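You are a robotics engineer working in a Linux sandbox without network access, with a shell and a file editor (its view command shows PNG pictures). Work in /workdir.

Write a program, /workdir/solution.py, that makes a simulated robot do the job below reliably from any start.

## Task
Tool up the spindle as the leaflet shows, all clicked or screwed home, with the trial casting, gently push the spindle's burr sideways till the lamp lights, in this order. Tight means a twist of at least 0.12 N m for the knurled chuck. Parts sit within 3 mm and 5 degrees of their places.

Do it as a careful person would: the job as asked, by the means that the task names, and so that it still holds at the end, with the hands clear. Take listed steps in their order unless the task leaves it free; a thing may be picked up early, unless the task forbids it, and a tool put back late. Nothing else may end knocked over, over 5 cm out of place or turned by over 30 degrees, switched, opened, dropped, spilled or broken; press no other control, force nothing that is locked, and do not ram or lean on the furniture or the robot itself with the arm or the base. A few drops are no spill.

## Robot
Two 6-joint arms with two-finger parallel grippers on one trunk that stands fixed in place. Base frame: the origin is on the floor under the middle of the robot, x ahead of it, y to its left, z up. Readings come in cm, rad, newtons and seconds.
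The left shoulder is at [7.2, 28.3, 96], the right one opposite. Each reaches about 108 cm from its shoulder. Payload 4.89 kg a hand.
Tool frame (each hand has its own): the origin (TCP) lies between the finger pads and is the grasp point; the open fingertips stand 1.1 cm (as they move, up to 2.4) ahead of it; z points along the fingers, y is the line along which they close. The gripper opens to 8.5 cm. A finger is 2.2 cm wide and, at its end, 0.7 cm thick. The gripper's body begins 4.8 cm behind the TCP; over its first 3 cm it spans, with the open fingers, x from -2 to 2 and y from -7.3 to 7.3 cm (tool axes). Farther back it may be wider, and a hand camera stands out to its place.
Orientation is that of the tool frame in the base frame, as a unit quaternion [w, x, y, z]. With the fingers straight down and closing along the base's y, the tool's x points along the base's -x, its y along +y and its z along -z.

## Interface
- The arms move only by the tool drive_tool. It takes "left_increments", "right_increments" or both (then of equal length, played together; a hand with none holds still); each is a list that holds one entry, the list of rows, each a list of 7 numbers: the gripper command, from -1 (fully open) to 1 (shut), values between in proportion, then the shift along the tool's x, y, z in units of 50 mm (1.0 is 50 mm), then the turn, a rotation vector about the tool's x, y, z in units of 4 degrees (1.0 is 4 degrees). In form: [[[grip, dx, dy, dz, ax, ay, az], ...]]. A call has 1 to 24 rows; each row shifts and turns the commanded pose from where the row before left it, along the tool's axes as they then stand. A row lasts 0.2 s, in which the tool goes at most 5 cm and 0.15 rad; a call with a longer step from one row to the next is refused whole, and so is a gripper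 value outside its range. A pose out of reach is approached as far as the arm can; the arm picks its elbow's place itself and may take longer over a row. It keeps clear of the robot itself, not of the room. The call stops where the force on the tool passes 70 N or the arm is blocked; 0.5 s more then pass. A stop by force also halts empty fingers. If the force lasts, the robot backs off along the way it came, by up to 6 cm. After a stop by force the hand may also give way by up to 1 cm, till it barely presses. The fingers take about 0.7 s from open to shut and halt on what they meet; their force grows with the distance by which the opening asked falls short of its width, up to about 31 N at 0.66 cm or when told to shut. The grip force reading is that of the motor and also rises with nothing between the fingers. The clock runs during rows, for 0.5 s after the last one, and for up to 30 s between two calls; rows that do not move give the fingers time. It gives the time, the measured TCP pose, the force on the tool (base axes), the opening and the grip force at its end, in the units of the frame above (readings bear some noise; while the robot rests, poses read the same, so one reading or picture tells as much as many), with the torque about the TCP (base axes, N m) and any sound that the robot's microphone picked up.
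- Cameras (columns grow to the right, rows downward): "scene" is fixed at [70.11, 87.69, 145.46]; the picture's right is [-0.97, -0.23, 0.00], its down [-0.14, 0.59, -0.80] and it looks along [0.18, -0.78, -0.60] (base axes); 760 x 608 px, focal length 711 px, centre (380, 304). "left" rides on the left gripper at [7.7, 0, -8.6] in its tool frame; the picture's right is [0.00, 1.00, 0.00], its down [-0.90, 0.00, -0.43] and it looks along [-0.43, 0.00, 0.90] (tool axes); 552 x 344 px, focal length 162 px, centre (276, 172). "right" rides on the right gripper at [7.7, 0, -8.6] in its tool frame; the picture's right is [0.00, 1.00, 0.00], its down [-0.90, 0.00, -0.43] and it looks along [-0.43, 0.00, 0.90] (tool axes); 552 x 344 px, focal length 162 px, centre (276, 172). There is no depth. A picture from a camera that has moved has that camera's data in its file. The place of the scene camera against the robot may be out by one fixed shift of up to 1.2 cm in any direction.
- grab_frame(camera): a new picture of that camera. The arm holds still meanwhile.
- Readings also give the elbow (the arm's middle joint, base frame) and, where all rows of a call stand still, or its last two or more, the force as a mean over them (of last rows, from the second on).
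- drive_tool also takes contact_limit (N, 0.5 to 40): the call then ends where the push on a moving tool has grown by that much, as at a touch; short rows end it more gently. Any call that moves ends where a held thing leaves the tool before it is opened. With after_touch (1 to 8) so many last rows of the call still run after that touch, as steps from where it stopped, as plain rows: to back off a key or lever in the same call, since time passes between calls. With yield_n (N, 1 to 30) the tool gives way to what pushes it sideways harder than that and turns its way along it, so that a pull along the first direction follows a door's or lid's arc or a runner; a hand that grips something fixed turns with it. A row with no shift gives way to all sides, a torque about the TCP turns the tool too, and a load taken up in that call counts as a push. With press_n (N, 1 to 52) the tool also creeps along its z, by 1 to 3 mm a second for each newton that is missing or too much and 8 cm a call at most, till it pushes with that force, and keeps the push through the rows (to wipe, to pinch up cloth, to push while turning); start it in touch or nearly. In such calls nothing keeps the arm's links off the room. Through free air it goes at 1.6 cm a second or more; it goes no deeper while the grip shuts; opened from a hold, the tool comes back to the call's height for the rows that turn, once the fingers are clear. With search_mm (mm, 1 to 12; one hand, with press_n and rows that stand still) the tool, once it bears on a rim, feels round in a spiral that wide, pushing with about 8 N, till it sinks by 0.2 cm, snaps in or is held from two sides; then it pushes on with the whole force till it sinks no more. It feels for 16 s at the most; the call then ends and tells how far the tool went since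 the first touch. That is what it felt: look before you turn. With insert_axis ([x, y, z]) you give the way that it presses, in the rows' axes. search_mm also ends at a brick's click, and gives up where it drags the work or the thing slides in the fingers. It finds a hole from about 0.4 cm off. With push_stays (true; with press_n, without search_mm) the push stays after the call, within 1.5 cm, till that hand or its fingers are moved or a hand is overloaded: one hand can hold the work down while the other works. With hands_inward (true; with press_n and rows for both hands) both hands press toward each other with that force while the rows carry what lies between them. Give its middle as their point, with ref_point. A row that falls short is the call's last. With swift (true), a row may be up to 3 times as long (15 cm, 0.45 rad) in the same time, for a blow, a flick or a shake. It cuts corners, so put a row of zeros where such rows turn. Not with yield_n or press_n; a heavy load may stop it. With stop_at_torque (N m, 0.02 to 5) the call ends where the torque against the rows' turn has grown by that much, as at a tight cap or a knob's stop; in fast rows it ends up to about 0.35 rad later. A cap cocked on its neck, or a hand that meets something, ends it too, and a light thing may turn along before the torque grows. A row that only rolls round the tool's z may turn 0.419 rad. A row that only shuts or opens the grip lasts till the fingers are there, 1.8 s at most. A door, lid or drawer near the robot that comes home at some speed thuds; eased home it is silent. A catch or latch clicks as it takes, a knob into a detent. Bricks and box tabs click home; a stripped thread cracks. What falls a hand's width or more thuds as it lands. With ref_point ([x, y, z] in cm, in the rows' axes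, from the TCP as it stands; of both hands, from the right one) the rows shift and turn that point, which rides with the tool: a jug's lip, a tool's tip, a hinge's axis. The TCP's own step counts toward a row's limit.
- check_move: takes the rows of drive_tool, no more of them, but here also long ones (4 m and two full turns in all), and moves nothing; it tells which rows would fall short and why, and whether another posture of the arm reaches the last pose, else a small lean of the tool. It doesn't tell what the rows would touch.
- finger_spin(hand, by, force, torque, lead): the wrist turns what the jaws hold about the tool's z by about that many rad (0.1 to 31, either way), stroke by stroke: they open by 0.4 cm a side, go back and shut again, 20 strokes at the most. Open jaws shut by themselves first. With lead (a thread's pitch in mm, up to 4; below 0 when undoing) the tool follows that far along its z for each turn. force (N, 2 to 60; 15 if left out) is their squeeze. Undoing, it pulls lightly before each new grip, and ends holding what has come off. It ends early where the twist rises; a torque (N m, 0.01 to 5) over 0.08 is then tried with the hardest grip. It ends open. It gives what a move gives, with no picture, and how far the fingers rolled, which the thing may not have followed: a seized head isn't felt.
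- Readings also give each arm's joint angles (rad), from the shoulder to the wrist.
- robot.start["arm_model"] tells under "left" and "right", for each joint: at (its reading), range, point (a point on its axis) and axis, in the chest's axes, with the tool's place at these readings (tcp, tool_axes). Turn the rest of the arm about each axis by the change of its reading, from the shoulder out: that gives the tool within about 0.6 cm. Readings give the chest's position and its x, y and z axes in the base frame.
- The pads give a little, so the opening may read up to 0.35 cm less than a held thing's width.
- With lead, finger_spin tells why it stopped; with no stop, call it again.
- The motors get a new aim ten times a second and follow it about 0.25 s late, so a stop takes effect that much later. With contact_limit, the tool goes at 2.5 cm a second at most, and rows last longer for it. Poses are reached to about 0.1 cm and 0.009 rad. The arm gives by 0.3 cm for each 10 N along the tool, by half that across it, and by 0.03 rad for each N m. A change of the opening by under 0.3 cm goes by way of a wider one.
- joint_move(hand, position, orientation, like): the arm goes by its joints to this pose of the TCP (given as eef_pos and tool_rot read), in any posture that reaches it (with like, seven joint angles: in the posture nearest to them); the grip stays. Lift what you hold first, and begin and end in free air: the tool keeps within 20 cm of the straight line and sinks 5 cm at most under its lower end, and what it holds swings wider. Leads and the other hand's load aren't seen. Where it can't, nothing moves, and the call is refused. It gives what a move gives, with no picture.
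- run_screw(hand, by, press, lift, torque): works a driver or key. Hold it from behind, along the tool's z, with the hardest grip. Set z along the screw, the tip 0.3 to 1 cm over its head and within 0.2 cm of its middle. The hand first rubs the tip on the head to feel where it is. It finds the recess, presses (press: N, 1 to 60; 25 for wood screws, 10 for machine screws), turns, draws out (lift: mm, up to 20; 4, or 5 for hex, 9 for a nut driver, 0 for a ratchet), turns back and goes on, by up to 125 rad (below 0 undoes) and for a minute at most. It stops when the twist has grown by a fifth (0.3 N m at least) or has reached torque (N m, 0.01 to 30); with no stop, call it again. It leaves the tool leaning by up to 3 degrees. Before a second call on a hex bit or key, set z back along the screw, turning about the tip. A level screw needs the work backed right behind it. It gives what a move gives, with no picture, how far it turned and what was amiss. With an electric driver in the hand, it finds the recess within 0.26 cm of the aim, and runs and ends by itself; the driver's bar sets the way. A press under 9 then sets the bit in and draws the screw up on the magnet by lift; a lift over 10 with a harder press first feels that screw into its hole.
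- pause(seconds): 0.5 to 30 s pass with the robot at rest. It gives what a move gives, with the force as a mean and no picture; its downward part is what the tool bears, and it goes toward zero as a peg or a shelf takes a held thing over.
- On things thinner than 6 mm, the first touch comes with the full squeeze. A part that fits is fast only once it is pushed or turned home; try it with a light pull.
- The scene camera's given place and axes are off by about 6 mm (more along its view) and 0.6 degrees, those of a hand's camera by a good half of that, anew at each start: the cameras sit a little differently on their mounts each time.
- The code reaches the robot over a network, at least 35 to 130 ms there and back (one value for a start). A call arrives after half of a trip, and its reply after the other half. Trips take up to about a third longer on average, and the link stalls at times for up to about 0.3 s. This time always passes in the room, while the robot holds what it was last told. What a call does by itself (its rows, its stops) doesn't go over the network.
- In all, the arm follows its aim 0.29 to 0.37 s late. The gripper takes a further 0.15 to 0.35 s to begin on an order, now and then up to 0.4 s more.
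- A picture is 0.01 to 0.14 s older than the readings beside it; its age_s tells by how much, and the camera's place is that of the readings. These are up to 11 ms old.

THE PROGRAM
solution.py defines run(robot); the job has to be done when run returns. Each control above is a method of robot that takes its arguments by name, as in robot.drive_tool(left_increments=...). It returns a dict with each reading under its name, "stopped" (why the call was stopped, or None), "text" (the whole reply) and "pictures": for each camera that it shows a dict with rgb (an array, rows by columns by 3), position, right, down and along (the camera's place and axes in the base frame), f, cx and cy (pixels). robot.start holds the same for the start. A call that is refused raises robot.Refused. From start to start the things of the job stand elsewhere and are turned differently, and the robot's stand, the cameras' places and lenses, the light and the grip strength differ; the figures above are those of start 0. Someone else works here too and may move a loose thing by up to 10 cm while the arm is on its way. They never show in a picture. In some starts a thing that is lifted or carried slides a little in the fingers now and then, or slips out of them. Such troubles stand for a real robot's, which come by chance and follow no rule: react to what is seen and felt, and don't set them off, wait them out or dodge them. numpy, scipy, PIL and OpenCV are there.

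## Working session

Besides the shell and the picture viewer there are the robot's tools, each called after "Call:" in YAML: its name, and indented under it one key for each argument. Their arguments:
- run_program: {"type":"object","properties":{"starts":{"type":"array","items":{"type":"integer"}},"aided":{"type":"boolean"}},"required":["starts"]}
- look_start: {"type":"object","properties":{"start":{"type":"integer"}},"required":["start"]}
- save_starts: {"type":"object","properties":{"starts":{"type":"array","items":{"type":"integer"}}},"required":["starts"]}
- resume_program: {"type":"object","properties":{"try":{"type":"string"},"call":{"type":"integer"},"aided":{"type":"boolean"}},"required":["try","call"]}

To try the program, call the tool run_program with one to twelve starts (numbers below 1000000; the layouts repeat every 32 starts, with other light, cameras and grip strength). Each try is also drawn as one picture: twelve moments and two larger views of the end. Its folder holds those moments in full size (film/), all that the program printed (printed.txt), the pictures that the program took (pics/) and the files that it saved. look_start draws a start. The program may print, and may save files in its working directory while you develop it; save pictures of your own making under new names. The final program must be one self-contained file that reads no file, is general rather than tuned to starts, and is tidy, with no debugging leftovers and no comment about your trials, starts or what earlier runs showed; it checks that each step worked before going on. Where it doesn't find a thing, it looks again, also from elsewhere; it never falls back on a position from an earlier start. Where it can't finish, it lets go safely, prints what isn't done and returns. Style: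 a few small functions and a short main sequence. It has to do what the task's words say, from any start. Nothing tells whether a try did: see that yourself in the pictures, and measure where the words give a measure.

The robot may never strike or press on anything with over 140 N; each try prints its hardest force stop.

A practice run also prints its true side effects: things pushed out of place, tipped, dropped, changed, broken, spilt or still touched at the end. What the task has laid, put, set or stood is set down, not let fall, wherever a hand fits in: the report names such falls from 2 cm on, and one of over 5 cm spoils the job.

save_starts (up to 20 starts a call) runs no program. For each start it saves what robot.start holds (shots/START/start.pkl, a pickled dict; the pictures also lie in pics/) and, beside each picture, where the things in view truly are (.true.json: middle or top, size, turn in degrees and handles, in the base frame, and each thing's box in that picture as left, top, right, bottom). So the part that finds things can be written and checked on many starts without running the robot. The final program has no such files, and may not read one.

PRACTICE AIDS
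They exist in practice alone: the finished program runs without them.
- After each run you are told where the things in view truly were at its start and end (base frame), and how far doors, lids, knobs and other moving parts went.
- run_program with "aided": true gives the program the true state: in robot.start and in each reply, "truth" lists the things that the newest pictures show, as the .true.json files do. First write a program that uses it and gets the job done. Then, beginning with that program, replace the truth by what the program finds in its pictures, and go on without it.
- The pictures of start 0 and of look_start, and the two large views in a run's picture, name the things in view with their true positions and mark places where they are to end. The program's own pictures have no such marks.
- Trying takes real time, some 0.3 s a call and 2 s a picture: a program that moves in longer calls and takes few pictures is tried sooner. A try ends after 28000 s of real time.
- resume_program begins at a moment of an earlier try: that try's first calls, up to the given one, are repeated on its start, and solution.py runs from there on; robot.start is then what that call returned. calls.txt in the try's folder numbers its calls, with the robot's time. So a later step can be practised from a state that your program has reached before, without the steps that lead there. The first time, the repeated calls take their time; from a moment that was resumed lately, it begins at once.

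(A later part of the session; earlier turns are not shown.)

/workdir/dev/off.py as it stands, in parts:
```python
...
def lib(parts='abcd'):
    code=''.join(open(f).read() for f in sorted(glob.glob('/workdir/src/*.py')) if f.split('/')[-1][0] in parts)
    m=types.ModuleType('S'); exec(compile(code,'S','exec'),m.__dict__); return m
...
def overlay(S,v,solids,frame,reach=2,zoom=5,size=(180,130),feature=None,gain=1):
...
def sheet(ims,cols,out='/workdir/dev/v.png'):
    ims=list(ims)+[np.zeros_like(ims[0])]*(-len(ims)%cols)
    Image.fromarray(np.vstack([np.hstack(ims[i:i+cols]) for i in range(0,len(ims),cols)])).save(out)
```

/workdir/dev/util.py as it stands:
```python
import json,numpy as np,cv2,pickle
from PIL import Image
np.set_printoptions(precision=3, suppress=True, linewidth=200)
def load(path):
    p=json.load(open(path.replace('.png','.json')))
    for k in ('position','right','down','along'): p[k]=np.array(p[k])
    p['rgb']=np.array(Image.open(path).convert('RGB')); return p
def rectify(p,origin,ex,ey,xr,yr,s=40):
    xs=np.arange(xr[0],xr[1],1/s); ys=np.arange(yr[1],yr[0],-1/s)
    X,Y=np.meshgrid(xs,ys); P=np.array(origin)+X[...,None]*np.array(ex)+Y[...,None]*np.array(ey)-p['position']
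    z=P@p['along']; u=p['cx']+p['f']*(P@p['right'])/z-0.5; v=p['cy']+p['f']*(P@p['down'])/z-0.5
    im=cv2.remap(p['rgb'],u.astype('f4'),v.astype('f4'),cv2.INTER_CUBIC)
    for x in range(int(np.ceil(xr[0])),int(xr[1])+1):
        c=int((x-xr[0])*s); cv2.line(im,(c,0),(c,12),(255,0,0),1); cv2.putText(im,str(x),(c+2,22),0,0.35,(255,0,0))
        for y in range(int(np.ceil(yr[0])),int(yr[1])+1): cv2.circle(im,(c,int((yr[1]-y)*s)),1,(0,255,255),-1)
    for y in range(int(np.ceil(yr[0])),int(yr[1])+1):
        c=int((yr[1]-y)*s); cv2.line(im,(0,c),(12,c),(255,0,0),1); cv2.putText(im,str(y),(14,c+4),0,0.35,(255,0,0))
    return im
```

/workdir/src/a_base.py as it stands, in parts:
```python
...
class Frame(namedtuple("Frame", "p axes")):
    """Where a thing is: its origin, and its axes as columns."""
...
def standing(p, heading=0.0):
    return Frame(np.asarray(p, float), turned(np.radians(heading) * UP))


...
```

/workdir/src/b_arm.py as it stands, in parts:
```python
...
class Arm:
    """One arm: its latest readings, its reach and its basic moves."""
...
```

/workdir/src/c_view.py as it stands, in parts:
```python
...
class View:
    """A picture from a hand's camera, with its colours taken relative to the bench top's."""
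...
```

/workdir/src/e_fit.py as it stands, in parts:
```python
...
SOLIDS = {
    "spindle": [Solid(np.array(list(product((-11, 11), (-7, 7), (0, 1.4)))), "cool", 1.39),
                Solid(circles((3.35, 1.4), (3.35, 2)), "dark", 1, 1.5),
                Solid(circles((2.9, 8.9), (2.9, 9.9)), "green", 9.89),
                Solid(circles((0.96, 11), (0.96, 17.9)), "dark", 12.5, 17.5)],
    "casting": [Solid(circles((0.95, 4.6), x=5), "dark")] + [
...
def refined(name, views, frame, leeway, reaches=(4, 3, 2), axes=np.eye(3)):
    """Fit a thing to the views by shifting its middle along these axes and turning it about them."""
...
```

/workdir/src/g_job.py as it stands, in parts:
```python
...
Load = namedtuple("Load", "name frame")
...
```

```bash
cd /workdir && ls runs | tail -5; ls runs/027 runs/027/* | head -60; cat dev/off.py dev/dig.py dev/fake.py dev/lib0.py dev/e15.py
```

```text
027_start20
027_start24
027_start29
027_start5
027_start9
"offline helpers: fake arms and views from saved pictures"
import sys,glob,json,types,pickle,time
sys.path.insert(0,'/workdir/dev')
import numpy as np,cv2
from util import load,Image
def lib(parts='abcd'):
    code=''.join(open(f).read() for f in sorted(glob.glob('/workdir/src/*.py')) if f.split('/')[-1][0] in parts)
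    m=types.ModuleType('S'); exec(compile(code,'S','exec'),m.__dict__); return m
NOM=None
def views_of(S,files,opening=0.0,arms=None):
    st=pickle.load(open('/workdir/shots/0/start.pkl','rb'))
    rob=types.SimpleNamespace(start=st)
    if arms is None: arms={s:S.Arm(rob,s) for s in('left','right')}
    out=[]
    for f in files:
        side=f.split('_')[-1][:-4]; a=arms[side]; p=load(f)
        a0=S.Arm(rob,side); q=st['pictures'][side]
        lens=a0.frame.relative(S.Frame(np.array(q['position']),np.column_stack([q[k] for k in('right','down','along')])))
        cam=S.Frame(p['position'],np.column_stack([p[k] for k in('right','down','along')]))
        a.frame=cam.carry(lens.relative(S.Frame(np.zeros(3),np.eye(3)))); a.opening=opening
        v=S.View(a,p); v.file=f; v.raw=p['rgb']; out.append(v)
    return out,arms
def truth(start):
    T={}
    for f in glob.glob(f'/workdir/shots/{start%32}/pics/*.true.json'):
        for t in json.load(open(f))['things']: T[t['name']]=t
    return T
def overlay(S,v,solids,frame,reach=2,zoom=5,size=(180,130),feature=None,gain=1):
    pts,n,tg,stg=S.edges(v,solids,frame,reach); stg=stg*0.08
    px=v.project(frame.at(pts)); c=(px.min(0)+px.max(0))/2 if len(px) else v.project(frame.p)
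    o=c-np.array(size)/2
    M=np.array([[zoom,0,-o[0]*zoom],[0,zoom,-o[1]*zoom]],float)
    src=v.raw if feature is None else np.dstack([np.clip(getattr(v,feature)*200+40,0,255).astype('u1')]*3)
    im=cv2.warpAffine(np.clip(src*float(gain),0,255).astype('u1'),M,(size[0]*zoom,size[1]*zoom),flags=cv2.INTER_CUBIC)
    for a,b,s in zip(px,tg,stg):
        cv2.circle(im,tuple(((a-o)*zoom).round().astype(int)),1,(0,255,0),-1)
        if s>0.03: cv2.circle(im,tuple(((b-o)*zoom).round().astype(int)),1,(255,0,0),-1)
    return im
def sheet(ims,cols,out='/workdir/dev/v.png'):
    ims=list(ims)+[np.zeros_like(ims[0])]*(-len(ims)%cols)
    Image.fromarray(np.vstack([np.hstack(ims[i:i+cols]) for i in range(0,len(ims),cols)])).save(out)
import sys,re,numpy as np
for d in sys.argv[1:]:
    print('==',d); out=[]; last=None
    for l in open(d+'/log.txt'):
        if m:=re.match(r'#(\d+) grasp (\w+) (\w+) (\S+) (\S+)',l): out.append(f"\n #{m[1]} {m[2]} {m[3][0]} h{float(m[4]):.0f} l{m[5]}:"); last=None
        elif m:=re.search(r'#(\d+) look: held.* tilt (\S+) in tool \[(.*)\]',l):
            p=np.array(m[3].split(),float)
            if last is not None and np.linalg.norm(p-last)>0.25: out.append(f"SLID#{m[1]}{np.round(p-last,1)} tilt{m[2]}")
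            elif last is None: out.append(f"held{np.round(p,1)} tilt{m[2]}")
            last=p
        elif l.startswith('TROUBLE'): out.append(l.strip())
        elif 'heard' in l or 'stopped' in l or 'rolled' in l:
            out.append(l.split()[0]+' '+' '.join(re.findall(r'(?:heard|stopped|rolled): [^/\n]{1,32}',l)).strip())
    print(' '.join(out).replace('heard: ','').replace('stopped: the twist at the wrist rose to t','tight')[1:])
"kinematic stand-in for checking the planner without the simulator"
from off import *
from scipy.spatial.transform import Rotation
import traceback
S=lib('abcdefgh')
N=dict(boot='rubber boot',ring='clamp ring',chuck='knurled chuck',burr='round burr',casting='trial casting',spindle='test spindle')
LEAF={0:(115.7,29.5,-15),2:(115.2,30.5,-12),4:(114.8,24.1,6),13:(110.5,29,-12),16:(94.6,32.5,11),29:(99.3,37.6,6),30:(104.2,20.6,1),6:(103.4,36.1,-1)}
def world(start,rng):
    T=truth(start); W={n:S.standing([*T[k]['centre'][:2],74],T[k]['yaw']) for n,k in N.items()}
    W['block']=S.standing(W['spindle'].p+[11.5,-29,0],90)
    for _ in range(1000):
        x,y,h=LEAF.get(start%32) or (rng.uniform(94,116),rng.uniform(20,38),rng.uniform(-15,12))
        W['leaflet']=L=S.standing([x,y,74],h)
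        if start%32 in LEAF or all(S.distance(S.BULK['leaflet'],L.local(S.spheres(S.BULK[n],W[n])[:,:3])).min()>4 for n in N): break
    return W
class Robot:
    def __init__(s,start,W):
        s.start=pickle.load(open(f'/workdir/shots/{start%32}/start.pkl','rb')); s.r=dict(s.start); s.rows=0; s.W=W
    def set(s,side,p,R):
        s.r[side+'_eef_pos']=p; x,y,z,w=Rotation.from_matrix(R).as_quat(); s.r[side+'_tool_rot']=[w,x,y,z]
    def drive_tool(s,**k):
        for side in('left','right'):
            if side+'_increments' in k:
                w,x,y,z=s.r[side+'_tool_rot']; R=Rotation.from_quat([x,y,z,w]).as_matrix(); p=np.array(s.r[side+'_eef_pos'],float)
                for row in k[side+'_increments'][0]:
                    assert np.linalg.norm(row[1:4])<=1 and np.radians(4*np.linalg.norm(row[4:]))<=0.15,row
                    p=p+R@np.array(row[1:4])*5; R=R@S.turned(np.radians(4*np.array(row[4:]))); s.rows+=1
                    s.r[side+'_grip_width']=4.25*(1-row[0])
                s.set(side,p,R)
        return dict(s.r,text='heard: snap',stopped=None)
    def joint_move(s,hand,position,orientation):
        s.r[hand+'_eef_pos']=position; s.r[hand+'_tool_rot']=orientation; return dict(s.r,stopped=None)
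    def finger_spin(s,**k): return dict(s.r,stopped='twist')
    def pause(s,**k): return dict(s.r,stopped=None)
def patch(W):
    S.Arm.look=lambda self: types.SimpleNamespace(arm=self)
    S.bench_area=lambda v:None
    S.spots=lambda name,*a:[W[name]]
    S.locate=lambda name,v,r:S.Sighting(1,W[name])
    S.refined=lambda name,v,f,*a,**k:S.Sighting(1,f)
    S.calibrate=lambda arm,v,f:(f,1)
    S.Arm.holds=lambda arm:True; S.lamp_is_lit=lambda arm:True
_bg=S.best_grasp
def bg(bench,name,*a):
    r=_bg(bench,name,*a); G.append((name,r[0].side[0],round(r[1]),r[2])); return r
S.best_grasp=bg
if __name__=='__main__':
    for start in map(int,sys.argv[1:]) if sys.argv[1:] else range(32):
        W=world(start,np.random.default_rng(start)); patch(W); rob=Robot(start,W); G=[]; t=time.time()
        try: S.run(rob); msg='ok'
        except Exception as e: msg=repr(e)+' '+' '.join(f.name for f in traceback.extract_tb(e.__traceback__)[2:])
        print(start,rob.rows,round(time.time()-t,1),G,msg,flush=True)
import numpy as np, cv2, pickle, time
from scipy.spatial.transform import Rotation as Rot
np.set_printoptions(precision=2, suppress=True, linewidth=200)
UP=np.array([0,0,1.0])
def quat2R(q): return Rot.from_quat([q[1],q[2],q[3],q[0]]).as_matrix()
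def R2quat(R):
    q=Rot.from_matrix(R).as_quat(); return [float(q[3]),float(q[0]),float(q[1]),float(q[2])]
def aim(heading,tilt):
    "fingers lean by tilt (deg) toward heading (deg); camera on the heading side (above)"
    h,t=np.radians(heading),np.radians(tilt)
    f=np.array([np.cos(h),np.sin(h),0])
    z=f*np.sin(t)-UP*np.cos(t); x=f*np.cos(t)+UP*np.sin(t)
    return np.column_stack([x,np.cross(z,x),z])
class Arm:
    def __init__(s,robot,hand):
        s.robot,s.hand=robot,hand; s.grip=-1.0; s.take(robot.start)
    def take(s,r):
        s.r=r; h=s.hand
        s.p=np.array(r[h+'_eef_pos'],float); s.R=quat2R(r[h+'_tool_rot'])
        s.F=np.array(r[h+'_ft_force'],float); s.T=np.array(r[h+'_ft_torque'],float); s.w=r[h+'_grip_width']; s.q=np.array(r[h+'_joint angles'])
        return r
    def rows(s,p,R,step=4.5,turn=0.14,p0=None,R0=None):
        p0=s.p if p0 is None else p0; R0=s.R if R0 is None else R0
        d=np.array(p,float)-p0; rv=Rot.from_matrix(R0.T@R).as_rotvec()
        n=max(1,int(np.ceil(max(np.linalg.norm(d)/step,np.linalg.norm(rv)/turn))))
        out=[]
        for i in range(n):
            Ri=R0@Rot.from_rotvec(rv*i/n).as_matrix()
            out.append([s.grip,*(Ri.T@d/n/5),*(np.degrees(rv)/n/4)])
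        return [[float(v) for v in r] for r in out]
    def drive(s,rows,**k):
        for i in range(0,len(rows),24):
            r=s.take(s.robot.drive_tool(**{s.hand+'_increments':[rows[i:i+24]]},**k))
            if r['stopped']: break
        return r
    def go(s,p=None,R=None,step=4.5,**k):
        return s.drive(s.rows(s.p if p is None else p,s.R if R is None else R,step),**k)
    def by(s,d,step=4.5,**k): return s.go(s.p+np.array(d,float),None,step,**k)
    def jaw(s,w):
        s.grip=float(np.clip(1-2*w/8.5,-1,1)); return s.drive([[s.grip,0,0,0,0,0,0]])
    def still(s,n=3,**k): return s.drive([[s.grip,0,0,0,0,0,0]]*n,**k)
    def look(s,cam=None):
        r=s.robot.grab_frame(camera=cam or s.hand); s.last=r; return r['pictures'][cam or s.hand]
    def say(s,tag=''):
        extra=[l for l in s.r['text'].split('\n') if not l.startswith(("left_","right_","chest","t:","right joints","left joints"))]
        print(tag,'t',s.r['t'],'p',s.p,'F',s.F,'T',s.T,'w',s.w,'gf',s.r[s.hand+'_grasp_force'],'|',' / '.join(extra))
def truth(r): return {t['name']:t for t in r.get('truth',[])} if isinstance(r.get('truth'),list) else r.get('truth')
def fine(A,p,R=None,n=3):
    R=A.R if R is None else R
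    A.drive(A.rows(p,R)+[[A.grip,0,0,0,0,0,0]]*2)
    for i in range(n):
        e=np.linalg.norm(A.p-p); a=np.linalg.norm(Rot.from_matrix(A.R.T@R).as_rotvec())
        if e<0.03 and a<0.004: break
        A.drive(A.rows(p,R)+[[A.grip,0,0,0,0,0,0]]*2)
def where(A,name):
    A.look(); 
    T={t['name']:t for t in A.last['truth']}
    if name not in T:
        A.look('scene'); T={t['name']:t for t in A.last['truth']}
    print('   truth',T.get(name)); return np.array(T[name]['centre']) if name in T else None
def jm(A,p,R=None):
    A.take(A.robot.joint_move(hand=A.hand,position=[float(v) for v in p],orientation=R2quat(A.R if R is None else R)))
def press(A,n,N,d=-UP,**k):
    return A.still(n,press_n=N,insert_axis=[float(v) for v in A.R.T@np.array(d,float)],**k)
def fwd(h): return np.array([np.cos(np.radians(h)),np.sin(np.radians(h)),0])
def pick(A,name,h,t,ahead,z,w):
    R=aim(h,t); f=fwd(h)
    A.look('scene'); T={q['name']:q for q in A.last['truth']}
    A.jaw(w)
    c=np.array(T[name]['centre'])
    A.go([c[0],c[1],max(A.p[2],95)],R); A.go([c[0],c[1],85],R); c=where(A,name)
    A.go(np.array([c[0],c[1],z+4])-ahead*f,R); c=where(A,name)
    jm(A,np.array([c[0],c[1],z+1.5])-ahead*f,R); A.look()
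    A.go(np.array([c[0],c[1],z])-ahead*f,R,step=0.5,contact_limit=4); A.say('down'); A.look()
    A.jaw(0); A.say('shut'); A.look()
    off=(c-A.p)@f
    A.by([0,0,3]); A.say('lift'); where(A,name)
    return off
def center(A,name,S,z):
    for i in range(2):
        c=where(A,name); d=np.array(S)-c; d[2]=0
        p=A.p+d; p[2]=z; jm(A,p)
    A.say('centered')
def run(robot):
    A=Arm(robot,'right'); A.grip=1
    p0=A.p.copy(); R=A.R.copy(); p0[2]=100.4
    where(A,'round burr')
    for dx in np.arange(-2,3)*0.09:
        out=[]
        for dy in np.arange(-3,3)*0.09:
            jm(A,p0+[dx,dy,0.3],R); jm(A,p0+[dx,dy,0],R); s=A.p-p0
            press(A,10,3); e=A.p-p0
            out.append('%3.0f %3.0f>%3.0f %3.0f z%4.0f F%.0f'%(s[0]*100,s[1]*100,e[0]*100,e[1]*100,e[2]*100,A.F[2]))
            press(A,6,4,UP)
        print(' | '.join(out))ls: cannot access 'runs/027': No such file or directory
ls: cannot access 'runs/027/*': No such file or directory
```

View /workdir/start0/pics/000_scene.png

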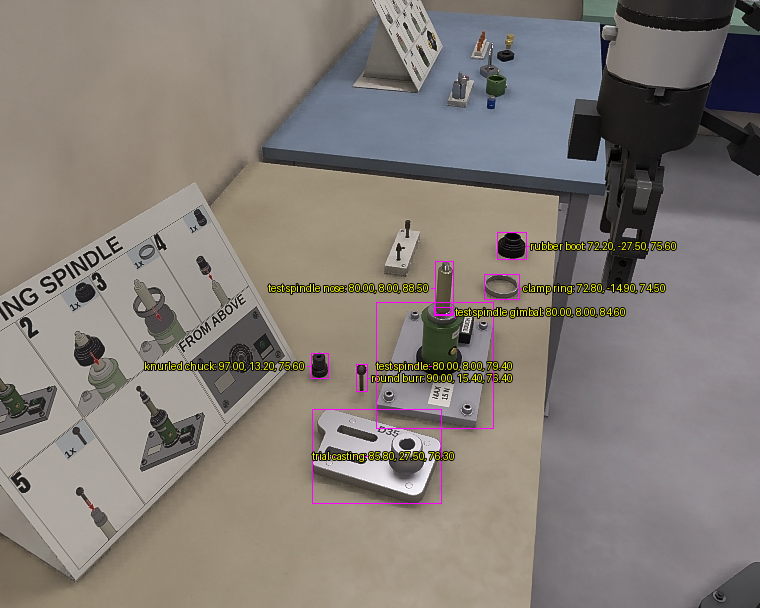

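```bash
cd /workdir && ls runs | tail -8; python dev/dig.py runs/027_start*; ls runs/027_start2 runs/027_start2/pics | head -30
```

```text
025_start1
026_start1
027_start2
027_start20
027_start24
027_start29
027_start5
027_start9
== runs/027_start2
 #55 boot r h-10 l45: held[-0.2  0.   0.9] tilt0 #80 snap 
 #83 ring r h10 l45: held[-1.  -0.1  1.5] tilt0 #109 snap 
 #112 chuck r h20 l25: held[-0.6  0.   1.1] tilt0 SLID#129[-0.2 -0.1  0.4] tilt3 TROUBLE the chuck did not go home 
 #190 chuck r h20 l25: held[-0.5 -0.   1. ] tilt0 #220 rolled: 18.675 #221 rolled: 6.283  tight TROUBLE no hand can take the burr TROUBLE no hand can take the burr TROUBLE no hand can take the burr TROUBLE no hand can take the burr
== runs/027_start20
 #55 boot r h-20 l45: held[-0.1 -0.   1. ] tilt0 #80 snap 
 #83 ring r h20 l45: held[-0.9  0.   1.6] tilt0 #108 snap 
 #111 chuck r h10 l45: held[-0.2  0.   1.2] tilt0 #164 rolled: 18.675 #165 rolled: 6.318  tight 
 #168 burr l h-50 l10: held[-0.3  0.   2.8] tilt1 #187 snap 
 #190 casting l h-12 l0: held[-1.   4.9  1.7] tilt0
== runs/027_start24
 #55 boot r h50 l45: held[-0.1  0.   1.1] tilt1 #80 snap 
 #83 ring r h30 l45: held[-0.8  0.   1.7] tilt0 #106 snap 
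 #109 chuck r h50 l35: held[-0.1  0.   1.2] tilt0 TROUBLE the chuck did not go home 
 #189 chuck r h50 l35: held[-0.2 -0.   1.2] tilt1 TROUBLE the chuck did not go home 
 #270 chuck r h50 l35: TROUBLE the chuck is not in the hand #283  TROUBLE no hand can take the chuck
== runs/027_start29
 #55 boot l h-50 l37: held[-0.1 -0.   0.9] tilt0 #80 snap 
 #83 ring r h30 l37: held[-0.8 -0.   1.6] tilt1 SLID#101[-0.3  0.   0.2] tilt3 #107 snap 
 #110 chuck l h-40 l25: TROUBLE the chuck is not in the hand #123  
 #142 chuck l h-40 l25: held[-0.4  0.1  1.1] tilt0 #170 rolled: 18.675 #171 rolled: 6.318  tight TROUBLE the burr was not found 
 #194 burr r h50 l10: held[-0.4  0.   2.8] tilt0 #213 snap 
 #216 casting l h53 l0: held[0.8 5.  1.7] tilt0
== runs/027_start5
 #54 boot r h30 l45: held[0. 0. 1.] tilt0 #78 snap 
 #81 ring r h-10 l45: held[-0.8  0.   1.7] tilt0 #106 snap 
 #109 chuck r h0 l45: held[-0.  -0.   1.4] tilt0 #138 rolled: 18.5 #139 rolled: 6.318  tight 
 #142 burr l h-40 l10: held[-0.2  0.   2.9] tilt1 #161 snap 
 #164 casting l h29 l0: held[-1.  -4.9  1.7] tilt0
== runs/027_start9
 #55 boot l h-110 l45: held[-0.1  0.   1. ] tilt0 #80 snap 
 #83 ring r h30 l45: TROUBLE the ring is not where it was 
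 #112 ring r h30 l45: held[-0.9  0.   1.7] tilt0 #137 snap 
 #140 chuck r h40 l45: held[-0.1 -0.   1.4] tilt1 #168 rolled: 18.5 #169 rolled: 6.301  tight 
 #172 burr r h20 l20: held[-0.6 -0.   2.7] tilt2 #192 snap 
 #195 casting l h-61 l0: held[ 1.5 -4.8  2.4] tilt6 SLID#216[-0.4  0.1  1.2] tilt29
runs/027_start2:
calls.txt
film
film.png
log.txt
looks.pkl
pics
printed.txt
solution.py

runs/027_start2/pics:
000_left.json
000_left.png
000_right.json
000_right.png
000_scene.json
000_scene.png
005_right.json
005_right.png
007_right.json
007_right.png
011_left.json
011_left.png
014_left.json
014_left.png
019_right.json
019_right.png
021_right.json
021_right.png
024_right.json
```

```bash
cd /workdir && cut -c1-210 runs/027_start5/log.txt
```

```text
calib right 0.79 [-0.12  0.    0.  ] [ 0.03  0.23  0.19  0.05 -0.13 -0.26]
calib left 0.81 [0.   0.02 0.  ] [ 0.02  0.15 -0.22  0.26  0.27 -0.12]
locate casting 0.84 [81.64 44.63 74.  ] [0. 0. 1.]
locate boot 0.75 [ 77.43 -16.71  74.  ] [0. 0. 1.]
locate ring 0.91 [92.16  5.13 74.  ] [0. 0. 1.]
locate chuck 0.91 [98.41  2.08 74.  ] [0. 0. 1.]
locate burr 0.9 [77.94  2.39 74.  ] [0. 0. 1.]
#54 grasp boot right 30 45
  #59 fit boot share 0.90 err [-0.04  0.03  0.  ] tilt est 0.0 true 0
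  #60 t147.8 r drive7 conta=4 p[ 76.93 -17.03  79.36] h30 t45 F[ 0.   0.3 -0.4] w6.99  
  #61 fit boot share 0.89 err [-0.05  0.05  0.  ] tilt est 0.0 true 0
  #62 t149.8 r drive5 conta=4 p[ 76.89 -16.99  77.03] h30 t45 F[ 0.6 -0.3 -0.4] w6.99  
  #63 fit boot share 0.59 err [-0.02  0.06  0.  ] tilt est 0.0 true 0
  #66 t154.4 r drive3  p[ 76.84 -17.12  81.33] h30 t45 F[-0.2  0.   0.4] w5.22 foot [ -2.52 -34.83   4.94] 
  #67 look: held boot true-spindle [ -2.5 -34.8   6.6] tilt 0 in tool [0.   0.05 1.03]
  #67 fit boot share 0.60 err [-0.11  0.07 -0.06] tilt est 0.0 true 0
  #67 fit boot share 0.91 err [-0.13  0.11  0.16] tilt est 0.5 true 0
  #68 t159.0 r drive17  p[ 79.78  17.5  102.22] h60 t46 F[0.3 0.1 0.4] w5.22 foot [ 0.14  0.14 26.05] 
  #69 t160.3 r drive3  p[79.64 17.56 96.98] h60 t45 F[-0.1  0.4  0.1] w5.22 foot [ 0.    0.2  20.81] 
  #70 t161.3 r joint0  p[79.63 17.35 95.71] h60 t46 F[-0.1  0.1 -0.1] w5.22 foot [-0.01 -0.01 19.54] 
  #71 t162.3 r joint0  p[79.69 17.41 95.33] h60 t45 F[ 0.2  0.1 -0.6] w5.22 foot [ 0.05  0.05 19.16] 
  #72 look: held boot true-spindle [ 0.   0.  20.5] tilt 1 in tool [-0.13 -0.03  1.06]
  #73 t165.1 r drive10 press=4 yield=1.5 p[79.7  17.41 93.67] h60 t45 F[-0.4  0.5 -0.3] w5.22 foot [ 0.06  0.05 17.5 ] 
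  #74 t167.9 r drive10 press=4 yield=1.5 p[79.73 17.38 91.97] h60 t46 F[-0.4  0.5  0.2] w5.22 foot [ 0.09  0.02 15.8 ] 
  #75 t170.6 r drive10 press=4 yield=1.5 p[79.69 17.39 90.34] h60 t45 F[ 0.6  0.1 -0.8] w5.22 foot [ 0.05  0.03 14.17] 
  #76 t173.3 r drive10 press=4 yield=1.5 p[79.73 17.38 88.68] h60 t46 F[0.3 0.5 0.2] w5.22 foot [ 0.09  0.02 12.51] 
  #77 t176.1 r drive10 press=4 yield=1.5 p[79.69 17.37 87.  ] h60 t45 F[ 0.1  0.1 -0.3] w5.22 foot [ 0.05  0.01 10.83] 
  #78 t178.8 r drive10 press=4 yield=1.5 p[79.63 17.36 86.3 ] h60 t46 F[-0.5 -0.2  2.7] w5.22 foot [-0.01 -0.   10.13] heard: snap
  #81 look: [('rubber boot', [80.0, 18.0, 85.5], 0), ('test spindle', [80.0, 18.0, 79.4], 0), ('test spindle nose', [80.0, 18.0, 88.5], None)] [0.0, 0.0]
#81 grasp ring right -10 45
  #87 fit ring share 0.95 err [-0.08  0.05  0.05] tilt est 0.0 true 0
  #88 t201.8 r drive6 conta=4 p[91.6   5.29 79.41] h-10 t45 F[ 0.4  0.7 -0.2] w7.59  
  #89 fit ring share 0.82 err [-0.09  0.04  0.05] tilt est 0.0 true 0
  #90 t204.2 r drive6 conta=4 p[91.57  5.22 76.9 ] h-10 t45 F[-0.4 -0.7  0.1] w7.59  
  #91 fit ring share 0.73 err [-0.11  0.01  0.05] tilt est 0.0 true 0
  #94 t208.9 r drive3  p[91.51  5.34 81.24] h-10 t45 F[-0.5 -0.5 -0.6] w5.9 foot [ 12.17 -12.76   4.95] 
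  #95 look: held ring true-spindle [ 12.1 -12.8   5.5] tilt 0 in tool [-0.8   0.03  1.66]
  #95 fit ring share 0.61 err [-0.03  0.03 -0.  ] tilt est 0.0 true 0
  #95 fit ring share 0.54 err [-0.23  0.07  0.46] tilt est 24.8 true 0
  #96 t212.9 r drive13  p[ 79.18  17.81 102.1 ] h-10 t45 F[ 0.5 -0.9 -0.4] w5.9 foot [-0.14 -0.28 25.81] 
  #97 t214.2 r drive3  p[79.21 18.07 97.26] h-10 t45 F[-0.2 -0.4 -0.7] w5.9 foot [-0.12 -0.04 20.97] 
  #98 t215.2 r joint0  p[79.38 18.12 95.89] h-10 t45 F[-0.4  0.4 -0.6] w5.9 foot [ 0.05  0.01 19.6 ] 
  #99 t216.1 r joint0  p[79.37 18.11 95.49] h-10 t45 F[-1.1  0.2  0.2] w5.9 foot [ 0.04 -0.01 19.2 ] 
  #100 look: held ring true-spindle [ 0.1  0.  19.7] tilt 0 in tool [-0.74 -0.03  1.79]
  #101 t219.0 r drive10 press=4 yield=1.5 p[79.38 18.14 93.78] h-10 t45 F[ 0.3  0.6 -0.9] w5.9 foot [ 0.05  0.03 17.49] 
  #102 t221.7 r drive10 press=4 yield=1.5 p[79.4  18.13 92.1 ] h-10 t45 F[-0.5  0.2 -0.4] w5.9 foot [ 0.07  0.02 15.81] 
  #103 t224.4 r drive10 press=4 yield=1.5 p[79.35 18.18 90.44] h-10 t45 F[-0.5  0.3 -0.6] w5.9 foot [ 0.02  0.07 14.15] 
  #104 t227.2 r drive10 press=4 yield=1.5 p[79.38 18.16 88.84] h-10 t45 F[-0.3 -0.3 -0.6] w5.9 foot [ 0.05  0.05 12.55] 
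  #105 t229.9 r drive10 press=4 yield=1.5 p[79.38 18.17 87.11] h-10 t45 F[ 0.2  0.  -0.1] w5.9 foot [ 0.05  0.06 10.82] 
  #106 t232.6 r drive10 press=4 yield=1.5 p[79.33 18.13 86.21] h-10 t45 F[-0.5 -0.6  4.5] w5.9 foot [0.01 0.02 9.92] heard: snap
  #109 look: [('rubber boot', [80.0, 18.0, 85.5], 0), ('clamp ring', [80.0, 18.0, 84.5], 0), ('test spindle', [80.0, 18.0, 79.4], 0), ('test spindle nose', [80.0, 18.0, 88.5], None)] [0.0, 0.0]
#109 grasp chuck right 0 45
  #113 fit chuck share 0.81 err [-0.1   0.01 -0.02] tilt est 0.0 true 0
  #114 t245.9 r drive7 conta=4 p[97.52  2.03 79.74] h0 t45 F[0.4 0.  0. ] w4.16  
  #115 fit chuck share 0.82 err [-0.11 -0.   -0.02] tilt est 0.0 true 0
  #116 t248.1 r drive6 conta=4 p[97.51  2.13 77.1 ] h0 t45 F[ 0.8 -0.1  0. ] w4.16  
  #117 fit chuck share 0.56 err [-0.11  0.06 -0.02] tilt est 0.0 true 0
  #120 t252.1 r drive3  p[97.57  2.06 81.51] h0 t45 F[ 0.2 -0.3 -0.9] w2.36 foot [ 18.57 -15.92   4.87] 
  #121 look: held chuck true-spindle [ 18.5 -15.9   6.5] tilt 0 in tool [-0.05 -0.03  1.37]
  #121 fit chuck share 0.75 err [-0.05 -0.01 -0.05] tilt est 0.1 true 0
  #121 fit chuck share 0.75 err [-0.07  0.    0.07] tilt est 0.4 true 0
  #122 t256.0 r drive14  p[79.08 18.44 99.06] h-0 t45 F[ 0.2 -0.6 -0.7] w2.36 foot [ 0.08  0.45 22.42] 
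  #123 t257.1 r drive2  p[78.99 17.82 97.56] h0 t45 F[-1.1 -0.2 -0.5] w2.36 foot [-0.   -0.16 20.92] 
  #124 t258.1 r joint0  p[79.01 17.96 96.23] h0 t45 F[-0.3 -0.4  0.1] w2.36 foot [ 0.01 -0.02 19.59] 
  #125 t259.0 r joint0  p[79.01 17.97 95.82] h0 t45 F[ 0.5  0.1 -0.6] w2.36 foot [ 0.01 -0.01 19.18] 
  #126 look: held chuck true-spindle [ 0.   0.  20.8] tilt 0 in tool [-0.02 -0.03  1.42]
  #127 t261.9 r drive10 press=4 p[79.01 17.99 95.16] h0 t45 F[0.7 0.  2.9] w2.36 foot [ 0.02  0.01 18.52] 
  #128 t264.7 r drive10 press=4 p[79.01 17.99 95.16] h0 t45 F[1.1 0.7 3.5] w2.36 foot [ 0.02  0.01 18.52] 
  #131 look: [('rubber boot', [80.0, 18.0, 85.5], 0), ('clamp ring', [80.0, 18.0, 84.5], 0), ('knurled chuck', [80.0, 18.0, 94.1], 0), ('test spindle', [80.0, 18.0, 79.4], 0), ('test spindle nose', [80.0, 18.0,
  #138 t351.0 l finge0 by=20 torqu=0.18 p[79.99 17.97 94.24] h20 t-0 F[ 0.6 -1.  -0.1] w3.6  fingers rolled: 18.5 / strokes: 7
  #139 t395.5 l finge0 by=20 torqu=0.18 p[79.96 18.01 94.03] h176 t-0 F[ 0.1 -0.2  1.2] w3.62  fingers rolled: 6.318 / strokes: 5 / stopped: the twist at the wrist rose to the torque asked for
  #142 look: [('rubber boot', [80.0, 18.0, 85.5], 0), ('clamp ring', [80.0, 18.0, 84.5], 0), ('knurled chuck', [80.0, 18.0, 93.5], 0), ('test spindle', [80.0, 18.0, 79.4], 0), ('test spindle nose', [80.0, 18.0,
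#142 grasp burr left -40 10
  #146 fit burr share 0.77 err [ 0.04  0.04 -0.03] tilt est 0.0 true 0
  #147 t410.9 l drive7 conta=4 p[77.9   2.68 82.14] h-40 t10 F[-0.3 -0.2 -0.1] w3.45  
  #148 fit burr share 0.78 err [ 0.04  0.01 -0.03] tilt est 0.0 true 0
  #149 t412.9 l drive5 conta=4 p[77.95  2.57 79.88] h-40 t10 F[ 1.  -0.2 -0.3] w3.45  
  #150 fit burr share 0.84 err [ 0.03  0.02 -0.03] tilt est 0.0 true 0
  #153 t416.9 l drive3  p[77.91  2.67 84.26] h-40 t10 F[ 0.6  0.1 -0.3] w1.57 foot [ -1.83 -15.45   5.01] 
  #154 look: held burr true-spindle [ -1.9 -15.5   7.4] tilt 1 in tool [-0.24  0.02  2.86]
  #154 fit burr share 0.73 err [ 0.09  0.06 -0.02] tilt est 1.1 true 1
  #154 fit burr share 0.72 err [0.11 0.04 0.08] tilt est 1.4 true 1
  #155 t420.5 l drive12  p[ 79.49  18.09 105.12] h-40 t10 F[-0.3  0.9 -0.4] w1.57 foot [-0.24 -0.05 25.87] 
  #156 t421.6 l drive2  p[ 79.66  18.1  102.46] h-40 t10 F[ 0.5 -0.3 -0.6] w1.57 foot [-0.04  0.   23.21] 
  #157 t422.6 l joint0  p[ 79.7   18.1  101.21] h-40 t10 F[ 1.  -0.3 -0.7] w1.57 foot [-0.01 -0.   21.96] 
  #158 t423.5 l joint0  p[ 79.7   18.11 100.79] h-40 t10 F[-0.7  0.2 -0.8] w1.57 foot [-0.01  0.01 21.54] 
  #159 look: held burr true-spindle [-0.1  0.  23.9] tilt 1 in tool [-0.28 -0.03  2.89]
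  #160 t426.4 l drive10 press=4 p[79.72 18.1  99.07] h-40 t10 F[-0.7  0.8 -0.8] w1.57 foot [ 0.01 -0.   19.82] 
  #161 t429.1 l drive10 press=4 p[79.77 18.11 98.56] h-40 t10 F[0.5 0.5 3.4] w1.57 foot [ 0.06  0.01 19.31] heard: snap
  #164 look: [('rubber boot', [80.0, 18.0, 85.5], 0), ('clamp ring', [80.0, 18.0, 84.5], 0), ('knurled chuck', [80.0, 18.0, 93.5], 0), ('round burr', [80.0, 18.0, 95.7], 0), ('test spindle', [80.0, 18.0, 79.4],
#164 grasp casting left 29.462687230423597 0
  #169 fit casting share 0.92 err [0.05 0.03 0.  ] tilt est 0.0 true 0
  #170 t448.7 l drive7 conta=4 p[84.84 40.69 80.94] h29 t0 F[-0.3 -0.1  0.6] w5.94  
  #171 fit casting share 0.81 err [0.08 0.02 0.  ] tilt est 0.0 true 0
  #172 t450.7 l drive5 conta=4 p[84.83 40.76 78.6 ] h29 t-0 F[-0.4 -0.7 -0.3] w5.94  
  #173 fit casting share 0.73 err [0.08 0.01 0.  ] tilt est 0.0 true 0
  #176 t455.4 l drive3  p[84.95 40.82 83.04] h30 t0 F[-0.6 -0.2 -6.7] w4.0 foot [ 1.79 26.61  5.  ] 
  #177 look: held casting true-spindle [ 1.7 26.6  7.3] tilt 0 in tool [-0.96 -4.9   1.71]
  #177 fit casting share 0.63 err [ 0.04  0.04 -0.  ] tilt est 0.4 true 0
  #177 fit casting share 0.69 err [0.1  0.1  0.18] tilt est 3.7 true 0
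  #178 t462.4 l drive24  p[ 82.5   34.4  104.93] h153 t0 F[-0.1 -0.1 -6.3] w4.0 foot [ 1.04 11.6  26.91] 
  #179 t466.5 l drive17  p[ 80.    28.71 104.91] h-90 t-0 F[-0.5  0.  -5.4] w4.0 foot [ 4.89 11.6  26.87] 
  #180 t467.8 l drive3  p[ 80.04  28.8  100.69] h-90 t-0 F[ 0.1  0.  -6.8] w4.0 foot [ 4.96 11.71 22.69] 
  #181 look: held casting true-spindle [ 5.  11.8 25. ] tilt 0 in tool [-0.99 -4.96  1.7 ]
  #181 fit casting share 0.44 err [ 0.01  0.01 -0.01] tilt est 0.3 true 0
  #181 fit casting share 0.67 err [ 0.01 -0.06  0.16] tilt est 3.8 true 0
  #182 t470.9 l drive9 conta=4 p[ 79.95  24.53 100.66] h-90 t0 F[-0.6 -0.2 -6. ] w4.0 foot [ 4.91  7.51 22.65] 
  #183 t473.6 l drive10 press=3 p[ 79.9   23.67 100.7 ] h-90 t-0 F[ 0.   2.  -6.3] w4.0 foot [ 4.86  6.68 22.69] 
  #184 look: held casting true-spindle [ 4.8  6.6 25. ] tilt 0 in tool [-0.91 -4.9   1.7 ]
  #185 t475.7 l drive6  p[ 80.03  28.72 100.59] h-90 t0 F[ 0.6 -0.3 -6.8] w4.0 foot [ 4.99 11.71 22.59] 
  #186 t481.9 l drive24  p[ 83.23  36.37 105.07] h117 t-0 F[ 0.8 -0.5 -6.9] w4.0 foot [-0.74 15.2  27.06] 
  #187 t485.3 l drive13  p[ 85.09  40.68 104.98] h29 t0 F[ 0.2 -0.5 -7.4] w4.0 foot [ 1.82 26.5  26.94] 
  #188 t487.4 l drive7  p[84.81 40.8  83.22] h30 t-0 F[-0.5  0.  -6.2] w4.0 foot [ 1.47 26.59  5.22] 
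  #189 look: held casting true-spindle [ 1.6 26.6  7.5] tilt 1 in tool [-0.9  -4.89  1.73]
  #189 fit casting share 0.63 err [-0.    0.04  0.02] tilt est 0.2 true 1
  #189 fit casting share 0.69 err [0.05 0.07 0.15] tilt est 4.0 true 1
  #190 t490.5 l drive9 conta=4 p[84.91 40.74 78.86] h30 t-0 F[ 0.1  0.2 -6.9] w4.0 foot [ 1.68 26.56  0.86] 
  #191 t494.4 l drive16 press=3 p[84.89 40.73 78.  ] h30 t-0 F[ 0.7 -0.9 -4.6] w4.0 foot [ 1.66 26.55  0.  ] 
Done
```

```bash
cd /workdir && for s in 20 24; do echo == $s; grep -n "grasp chuck" -A62 runs/027_start$s/log.txt | grep -E "press=4|look|fit" | cut -c1-170 | head -32; done; cat dev/t9.py | head -30
```

```text
== 20
53-  #115 fit chuck share 0.55 err [ 0.01  0.13 -0.02] tilt est 0.0 true 0
55-  #117 fit chuck share 0.46 err [ 0.11  0.21 -0.02] tilt est 0.0 true 0
57-  #119 fit chuck share 0.42 err [ 0.12  0.19 -0.02] tilt est 0.0 true 0
59-  #123 look: held chuck true-spindle [  6.4 -44.    6.5] tilt 0 in tool [-0.18  0.02  1.2 ]
60-  #123 fit chuck share 0.46 err [ 0.11  0.13 -0.07] tilt est 0.1 true 0
61-  #123 fit chuck share 0.75 err [0.07 0.18 0.06] tilt est 1.7 true 0
66-  #128 look: held chuck true-spindle [ 0.1  0.  20.7] tilt 2 in tool [-0.18  0.03  1.28]
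67-  #129 t251.5 r drive10 press=4 p[84.5   7.4  95.13] h50 t47 F[-1.1  0.5  2.9] w2.35 foot [-0.06 -0.   18.65] 
68-  #130 t254.1 r drive10 press=4 p[84.5   7.4  95.13] h50 t47 F[ 0.  -0.3  2.9] w2.35 foot [-0.06 -0.   18.65] 
69-  #131 t256.0 r drive6 press=4 p[84.56  7.44 95.71] h50 t47 F[ 0.4 -0.2 -0.9] w2.35 foot [-0.    0.03 19.23] 
70-  #132 t257.8 r drive6 press=4 p[84.57  7.46 96.74] h50 t47 F[-0.1 -0.3 -1.8] w2.35 foot [ 0.01  0.05 20.26] 
73-  #135 look: held chuck true-spindle [ 0.3  0.  20.6] tilt 0 in tool [-0.21  0.02  1.31]
74-  #136 t262.2 r drive10 press=4 p[84.77  7.37 95.52] h50 t47 F[0.1 0.7 2.7] w2.35 foot [ 0.21 -0.04 19.04] 
75-  #137 t264.9 r drive10 press=4 p[84.77  7.37 95.52] h50 t47 F[-0.7  0.4  3. ] w2.35 foot [ 0.21 -0.04 19.04] 
76-  #138 t266.7 r drive6 press=4 p[84.77  7.41 96.68] h50 t47 F[ 0.   0.1 -0.6] w2.35 foot [ 0.21  0.   20.2 ] 
79-  #141 look: held chuck true-spindle [ 0.2  0.2 20.6] tilt 0 in tool [-0.2   0.01  1.35]
80-  #142 t271.2 r drive10 press=4 p[84.66  7.58 95.53] h50 t47 F[-0.1  0.6  3.5] w2.35 foot [ 0.1   0.17 19.05] 
81-  #143 t273.8 r drive10 press=4 p[84.66  7.58 95.53] h50 t47 F[0.  0.5 3.2] w2.35 foot [ 0.1   0.17 19.05] 
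82-  #144 t275.7 r drive6 press=4 p[84.65  7.58 96.65] h50 t47 F[-0.7  0.5 -0.8] w2.35 foot [ 0.09  0.17 20.17] 
85-  #147 look: held chuck true-spindle [ 0.   0.2 20.6] tilt 0 in tool [-0.22 -0.01  1.29]
86-  #148 t280.1 r drive10 press=4 p[84.47  7.59 95.52] h50 t47 F[0.8 0.  2.9] w2.35 foot [-0.09  0.19 19.05] 
87-  #149 t282.8 r drive10 press=4 p[84.48  7.59 95.52] h50 t47 F[-0.5 -0.4  3.1] w2.35 foot [-0.08  0.18 19.04] 
88-  #150 t284.6 r drive6 press=4 p[84.5   7.59 96.63] h50 t47 F[-0.1  0.9 -0.3] w2.35 foot [-0.06  0.18 20.15] 
91-  #153 look: held chuck true-spindle [-0.2  0.  20.6] tilt 0 in tool [-0.22 -0.01  1.28]
92-  #154 t289.1 r drive10 press=4 p[84.41  7.38 95.13] h50 t47 F[ 1.9 -0.5  3.1] w2.35 foot [-0.15 -0.03 18.65] 
93-  #155 t291.7 r drive10 press=4 p[84.42  7.37 95.12] h50 t47 F[1.  0.1 3.2] w2.35 foot [-0.14 -0.04 18.64] 
94-  #158 look: [('rubber boot', [85.0, 8.0, 85.5], 0), ('clamp ring', [85.0, 8.0, 84.5], 0), ('knurled chuck', [85.0, 8.0, 94.1], 0), ('test spindle', [85.0, 8.0, 79.4],
97-  #168 look: [('rubber boot', [85.0, 8.0, 85.5], 0), ('clamp ring', [85.0, 8.0, 84.5], 0), ('knurled chuck', [85.0, 8.0, 93.5], 0), ('test spindle', [85.0, 8.0, 79.4],
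99-  #172 fit burr share 0.76 err [-0.05 -0.02 -0.03] tilt est 0.0 true 0
101-  #174 fit burr share 0.81 err [-0.04 -0.05 -0.03] tilt est 0.0 true 0
103-  #176 fit burr share 0.82 err [-0.03 -0.04 -0.03] tilt est 0.0 true 0
105-  #180 look: held burr true-spindle [-10.  -19.4   7.4] tilt 1 in tool [-0.27  0.03  2.8 ]
== 24
53-  #113 fit chuck share 0.81 err [-0.13 -0.05 -0.02] tilt est 0.0 true 0
55-  #115 fit chuck share 0.77 err [-0.12 -0.07 -0.02] tilt est 0.0 true 0
57-  #117 fit chuck share 0.47 err [-0.11  0.   -0.02] tilt est 0.0 true 0
59-  #121 look: held chuck true-spindle [ 16.  -16.8   6.6] tilt 0 in tool [-0.12  0.01  1.22]
60-  #121 fit chuck share 0.40 err [-0.17 -0.05 -0.08] tilt est 0.2 true 0
61-  #121 fit chuck share 0.77 err [-0.14  0.02  0.14] tilt est 2.1 true 0
66-  #126 look: held chuck true-spindle [ 0.   0.  20.6] tilt 2 in tool [-0.2  -0.01  1.29]
67-  #127 t250.2 r drive10 press=4 p[74.67  7.6  95.29] h50 t33 F[0.6 0.9 3. ] w2.38 foot [ 0.05  0.03 18.76] 
68-  #128 t252.9 r drive10 press=4 p[74.67  7.6  95.29] h50 t33 F[0.  0.8 3.8] w2.38 foot [ 0.06  0.03 18.76] 
69-  #129 t254.9 r drive6 press=4 p[74.65  7.59 95.88] h50 t33 F[-1.3  0.6 -0.8] w2.38 foot [ 0.03  0.01 19.35] 
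72-  #132 look: held chuck true-spindle [ 0.2 -0.1 20.6] tilt 0 in tool [-0.19  0.03  1.21]
73-  #133 t259.6 r drive10 press=4 p[74.78  7.58 95.26] h50 t33 F[-3.   1.1  2.7] w2.38 foot [ 0.15  0.01 18.73] 
74-  #134 t262.4 r drive10 press=4 p[74.79  7.58 95.26] h50 t33 F[-2.7  1.7  3. ] w2.38 foot [ 0.17  0.01 18.73] 
75-  #135 t264.3 r drive6 press=4 p[74.8   7.56 95.89] h50 t33 F[ 0.3 -0.2 -0.8] w2.38 foot [ 0.18 -0.02 19.36] 
78-  #138 look: held chuck true-spindle [ 0.   0.1 20.6] tilt 0 in tool [-0.27 -0.    1.18]
79-  #139 t269.1 r drive10 press=4 p[74.71  7.71 95.26] h50 t33 F[-1.  -2.2  3.7] w2.38 foot [ 0.1   0.13 18.73] 
80-  #140 t271.8 r drive10 press=4 p[74.72  7.73 95.26] h50 t33 F[-1.6 -2.2  4. ] w2.38 foot [ 0.1   0.15 18.73] 
81-  #141 t273.8 r drive6 press=4 p[74.74  7.77 95.86] h50 t33 F[ 0.  -0.1 -0.4] w2.38 foot [ 0.12  0.19 19.33] 
84-  #144 look: held chuck true-spindle [-0.2  0.1 20.6] tilt 0 in tool [-0.2  -0.    1.19]
85-  #145 t278.5 r drive10 press=4 p[74.58  7.66 95.27] h50 t33 F[ 1.3 -1.9  3.5] w2.38 foot [-0.03  0.08 18.74] 
86-  #146 t281.3 r drive10 press=4 p[74.59  7.66 95.27] h50 t33 F[ 2.5 -1.   3.7] w2.38 foot [-0.02  0.08 18.74] 
87-  #147 t283.2 r drive6 press=4 p[74.52  7.77 95.98] h50 t33 F[ 0.6 -0.5 -1.3] w2.38 foot [-0.1   0.19 19.45] 
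90-  #150 look: held chuck true-spindle [-0.3  0.  20.5] tilt 0 in tool [-0.2  -0.04  1.29]
91-  #151 t288.1 r drive10 press=4 p[74.39  7.57 95.66] h50 t33 F[0.2 0.7 3.3] w2.38 foot [-0.22 -0.   19.13] 
92-  #152 t290.0 r drive6 press=4 p[74.43  7.58 96.84] h50 t33 F[ 0.  -0.6  0.2] w2.38 foot [-0.19 -0.   20.31] 
95-  #155 look: held chuck true-spindle [-0.1 -0.2 20.5] tilt 0 in tool [-0.21 -0.01  1.3 ]
96-  #156 t294.8 r drive10 press=4 p[74.56  7.39 95.68] h50 t33 F[-1.   0.1  3.6] w2.38 foot [-0.06 -0.18 19.15] 
97-  #157 t296.8 r drive6 press=4 p[74.54  7.38 96.89] h50 t33 F[-0.2  0.  -1.8] w2.38 foot [-0.08 -0.2  20.36] 
100-  #160 look: held chuck true-spindle [ 0.1 -0.2 20.5] tilt 0 in tool [-0.21 -0.01  1.31]
101-  #161 t301.5 r drive10 press=4 p[74.76  7.39 95.68] h50 t33 F[-0.3  0.6  3.3] w2.38 foot [ 0.14 -0.18 19.15] 
102-  #162 t303.5 r drive6 press=4 p[74.74  7.38 96.88] h50 t33 F[ 0.7  0.4 -0.2] w2.38 foot [ 0.12 -0.2  20.35] 
107-  #166 look: held chuck true-spindle [ 16.1 -16.8   6.4] tilt 0 in tool [-0.22 -0.05  1.25]
from fake import *
np.set_printoptions(precision=1,suppress=True,linewidth=200)
r0=S.Bench.route
def route(self,arm,start,goal):
    r=r0(self,arm,start,goal)
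    if r is None:
        print(arm.side,start,goal,self.clearance(arm,start,arm.opening),self.clearance(arm,goal,arm.opening))
        print(np.array([self.clearance(arm,p,arm.opening) for p in S.line(start,goal,step=2)]))
        print(np.array([self.clearance(arm,start.shifted(z*S.UP),arm.opening) for z in range(0,20,2)]))
    return r
S.Bench.route=route
for start in map(int,sys.argv[1:]):
    W=world(start,np.random.default_rng(start)); patch(W); rob=Robot(start,W); import fake; fake.G=[]
    try: S.run(rob)
    except S.Trouble: pass
```

```bash
cd /workdir && cat > dev/looks.py <<'E'
"offline access to the looks of a run"
from off import *
def looks(S,run):
    L=pickle.load(open(run+'/looks.pkl','rb'))
    files=[f for f in sorted(glob.glob(run+'/pics/*.png')) if not f.split('/')[-1].startswith('000') and 'scene' not in f]
    pos={f:np.array(json.load(open(f[:-4]+'.json'))['position']) for f in files}
    st=pickle.load(open('/workdir/shots/0/start.pkl','rb')); rob=types.SimpleNamespace(start=st); i=0
    for l in L:
        j=next((j for j in range(i,len(files)) if np.linalg.norm(pos[files[j]]-l['position'])<0.02),None)
        if j is None: l['file']=None; continue
        i=j+1; l['file']=files[j]
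    def view(l):
        a=S.Arm(rob,l['side']); a.frame=S.Frame(*l['frame']); a.opening=l['opening']; a.mount=l['mount']; a.bench_colour=l['colour']
        a.spindle=l['spindle'] and S.Frame(*l['spindle']); a.load=l['load'] and S.Load(l['load'][0],S.Frame(*l['load'][1]))
        p=load(l['file']); v=S.View(a,p); v.raw=p['rgb']; v.file=l['file']; return v
    for l in L: l['view']=(lambda l=l:view(l))
    return [l for l in L if l['file']]
N=dict(boot='rubber boot',ring='clamp ring',chuck='knurled chuck',burr='round burr',casting='trial casting',spindle='test spindle')
H=dict(boot=1.6,ring=0.55,chuck=1.58,burr=2.37,casting=2.3,spindle=5.45)
np.set_printoptions(precision=2,suppress=True,linewidth=200)
E
cat > dev/t10.py <<'E'
from looks import *
S=lib('abcdefg'); ims=[]
for run,calls in (('027_start20',(115,117,119,123)),('027_start24',(113,115,117,121)),('027_start2',(116,118,120,124))):
    for l in looks(S,'/workdir/runs/'+run):
        if l['call'] in calls:
            v=l['view'](); t=l['truth'][N['chuck']]
            f=S.standing(np.array(t['centre'])-H['chuck']*S.UP)
            f=S.refined('chuck',[v],f,S.ON_BENCH).frame
            ims.append(overlay(S,v,S.SOLIDS['chuck'],f,zoom=5,size=(76,70),gain=2))
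sheet(ims,4)
E
cd dev && python t10.py
```

```text
(no output)
```

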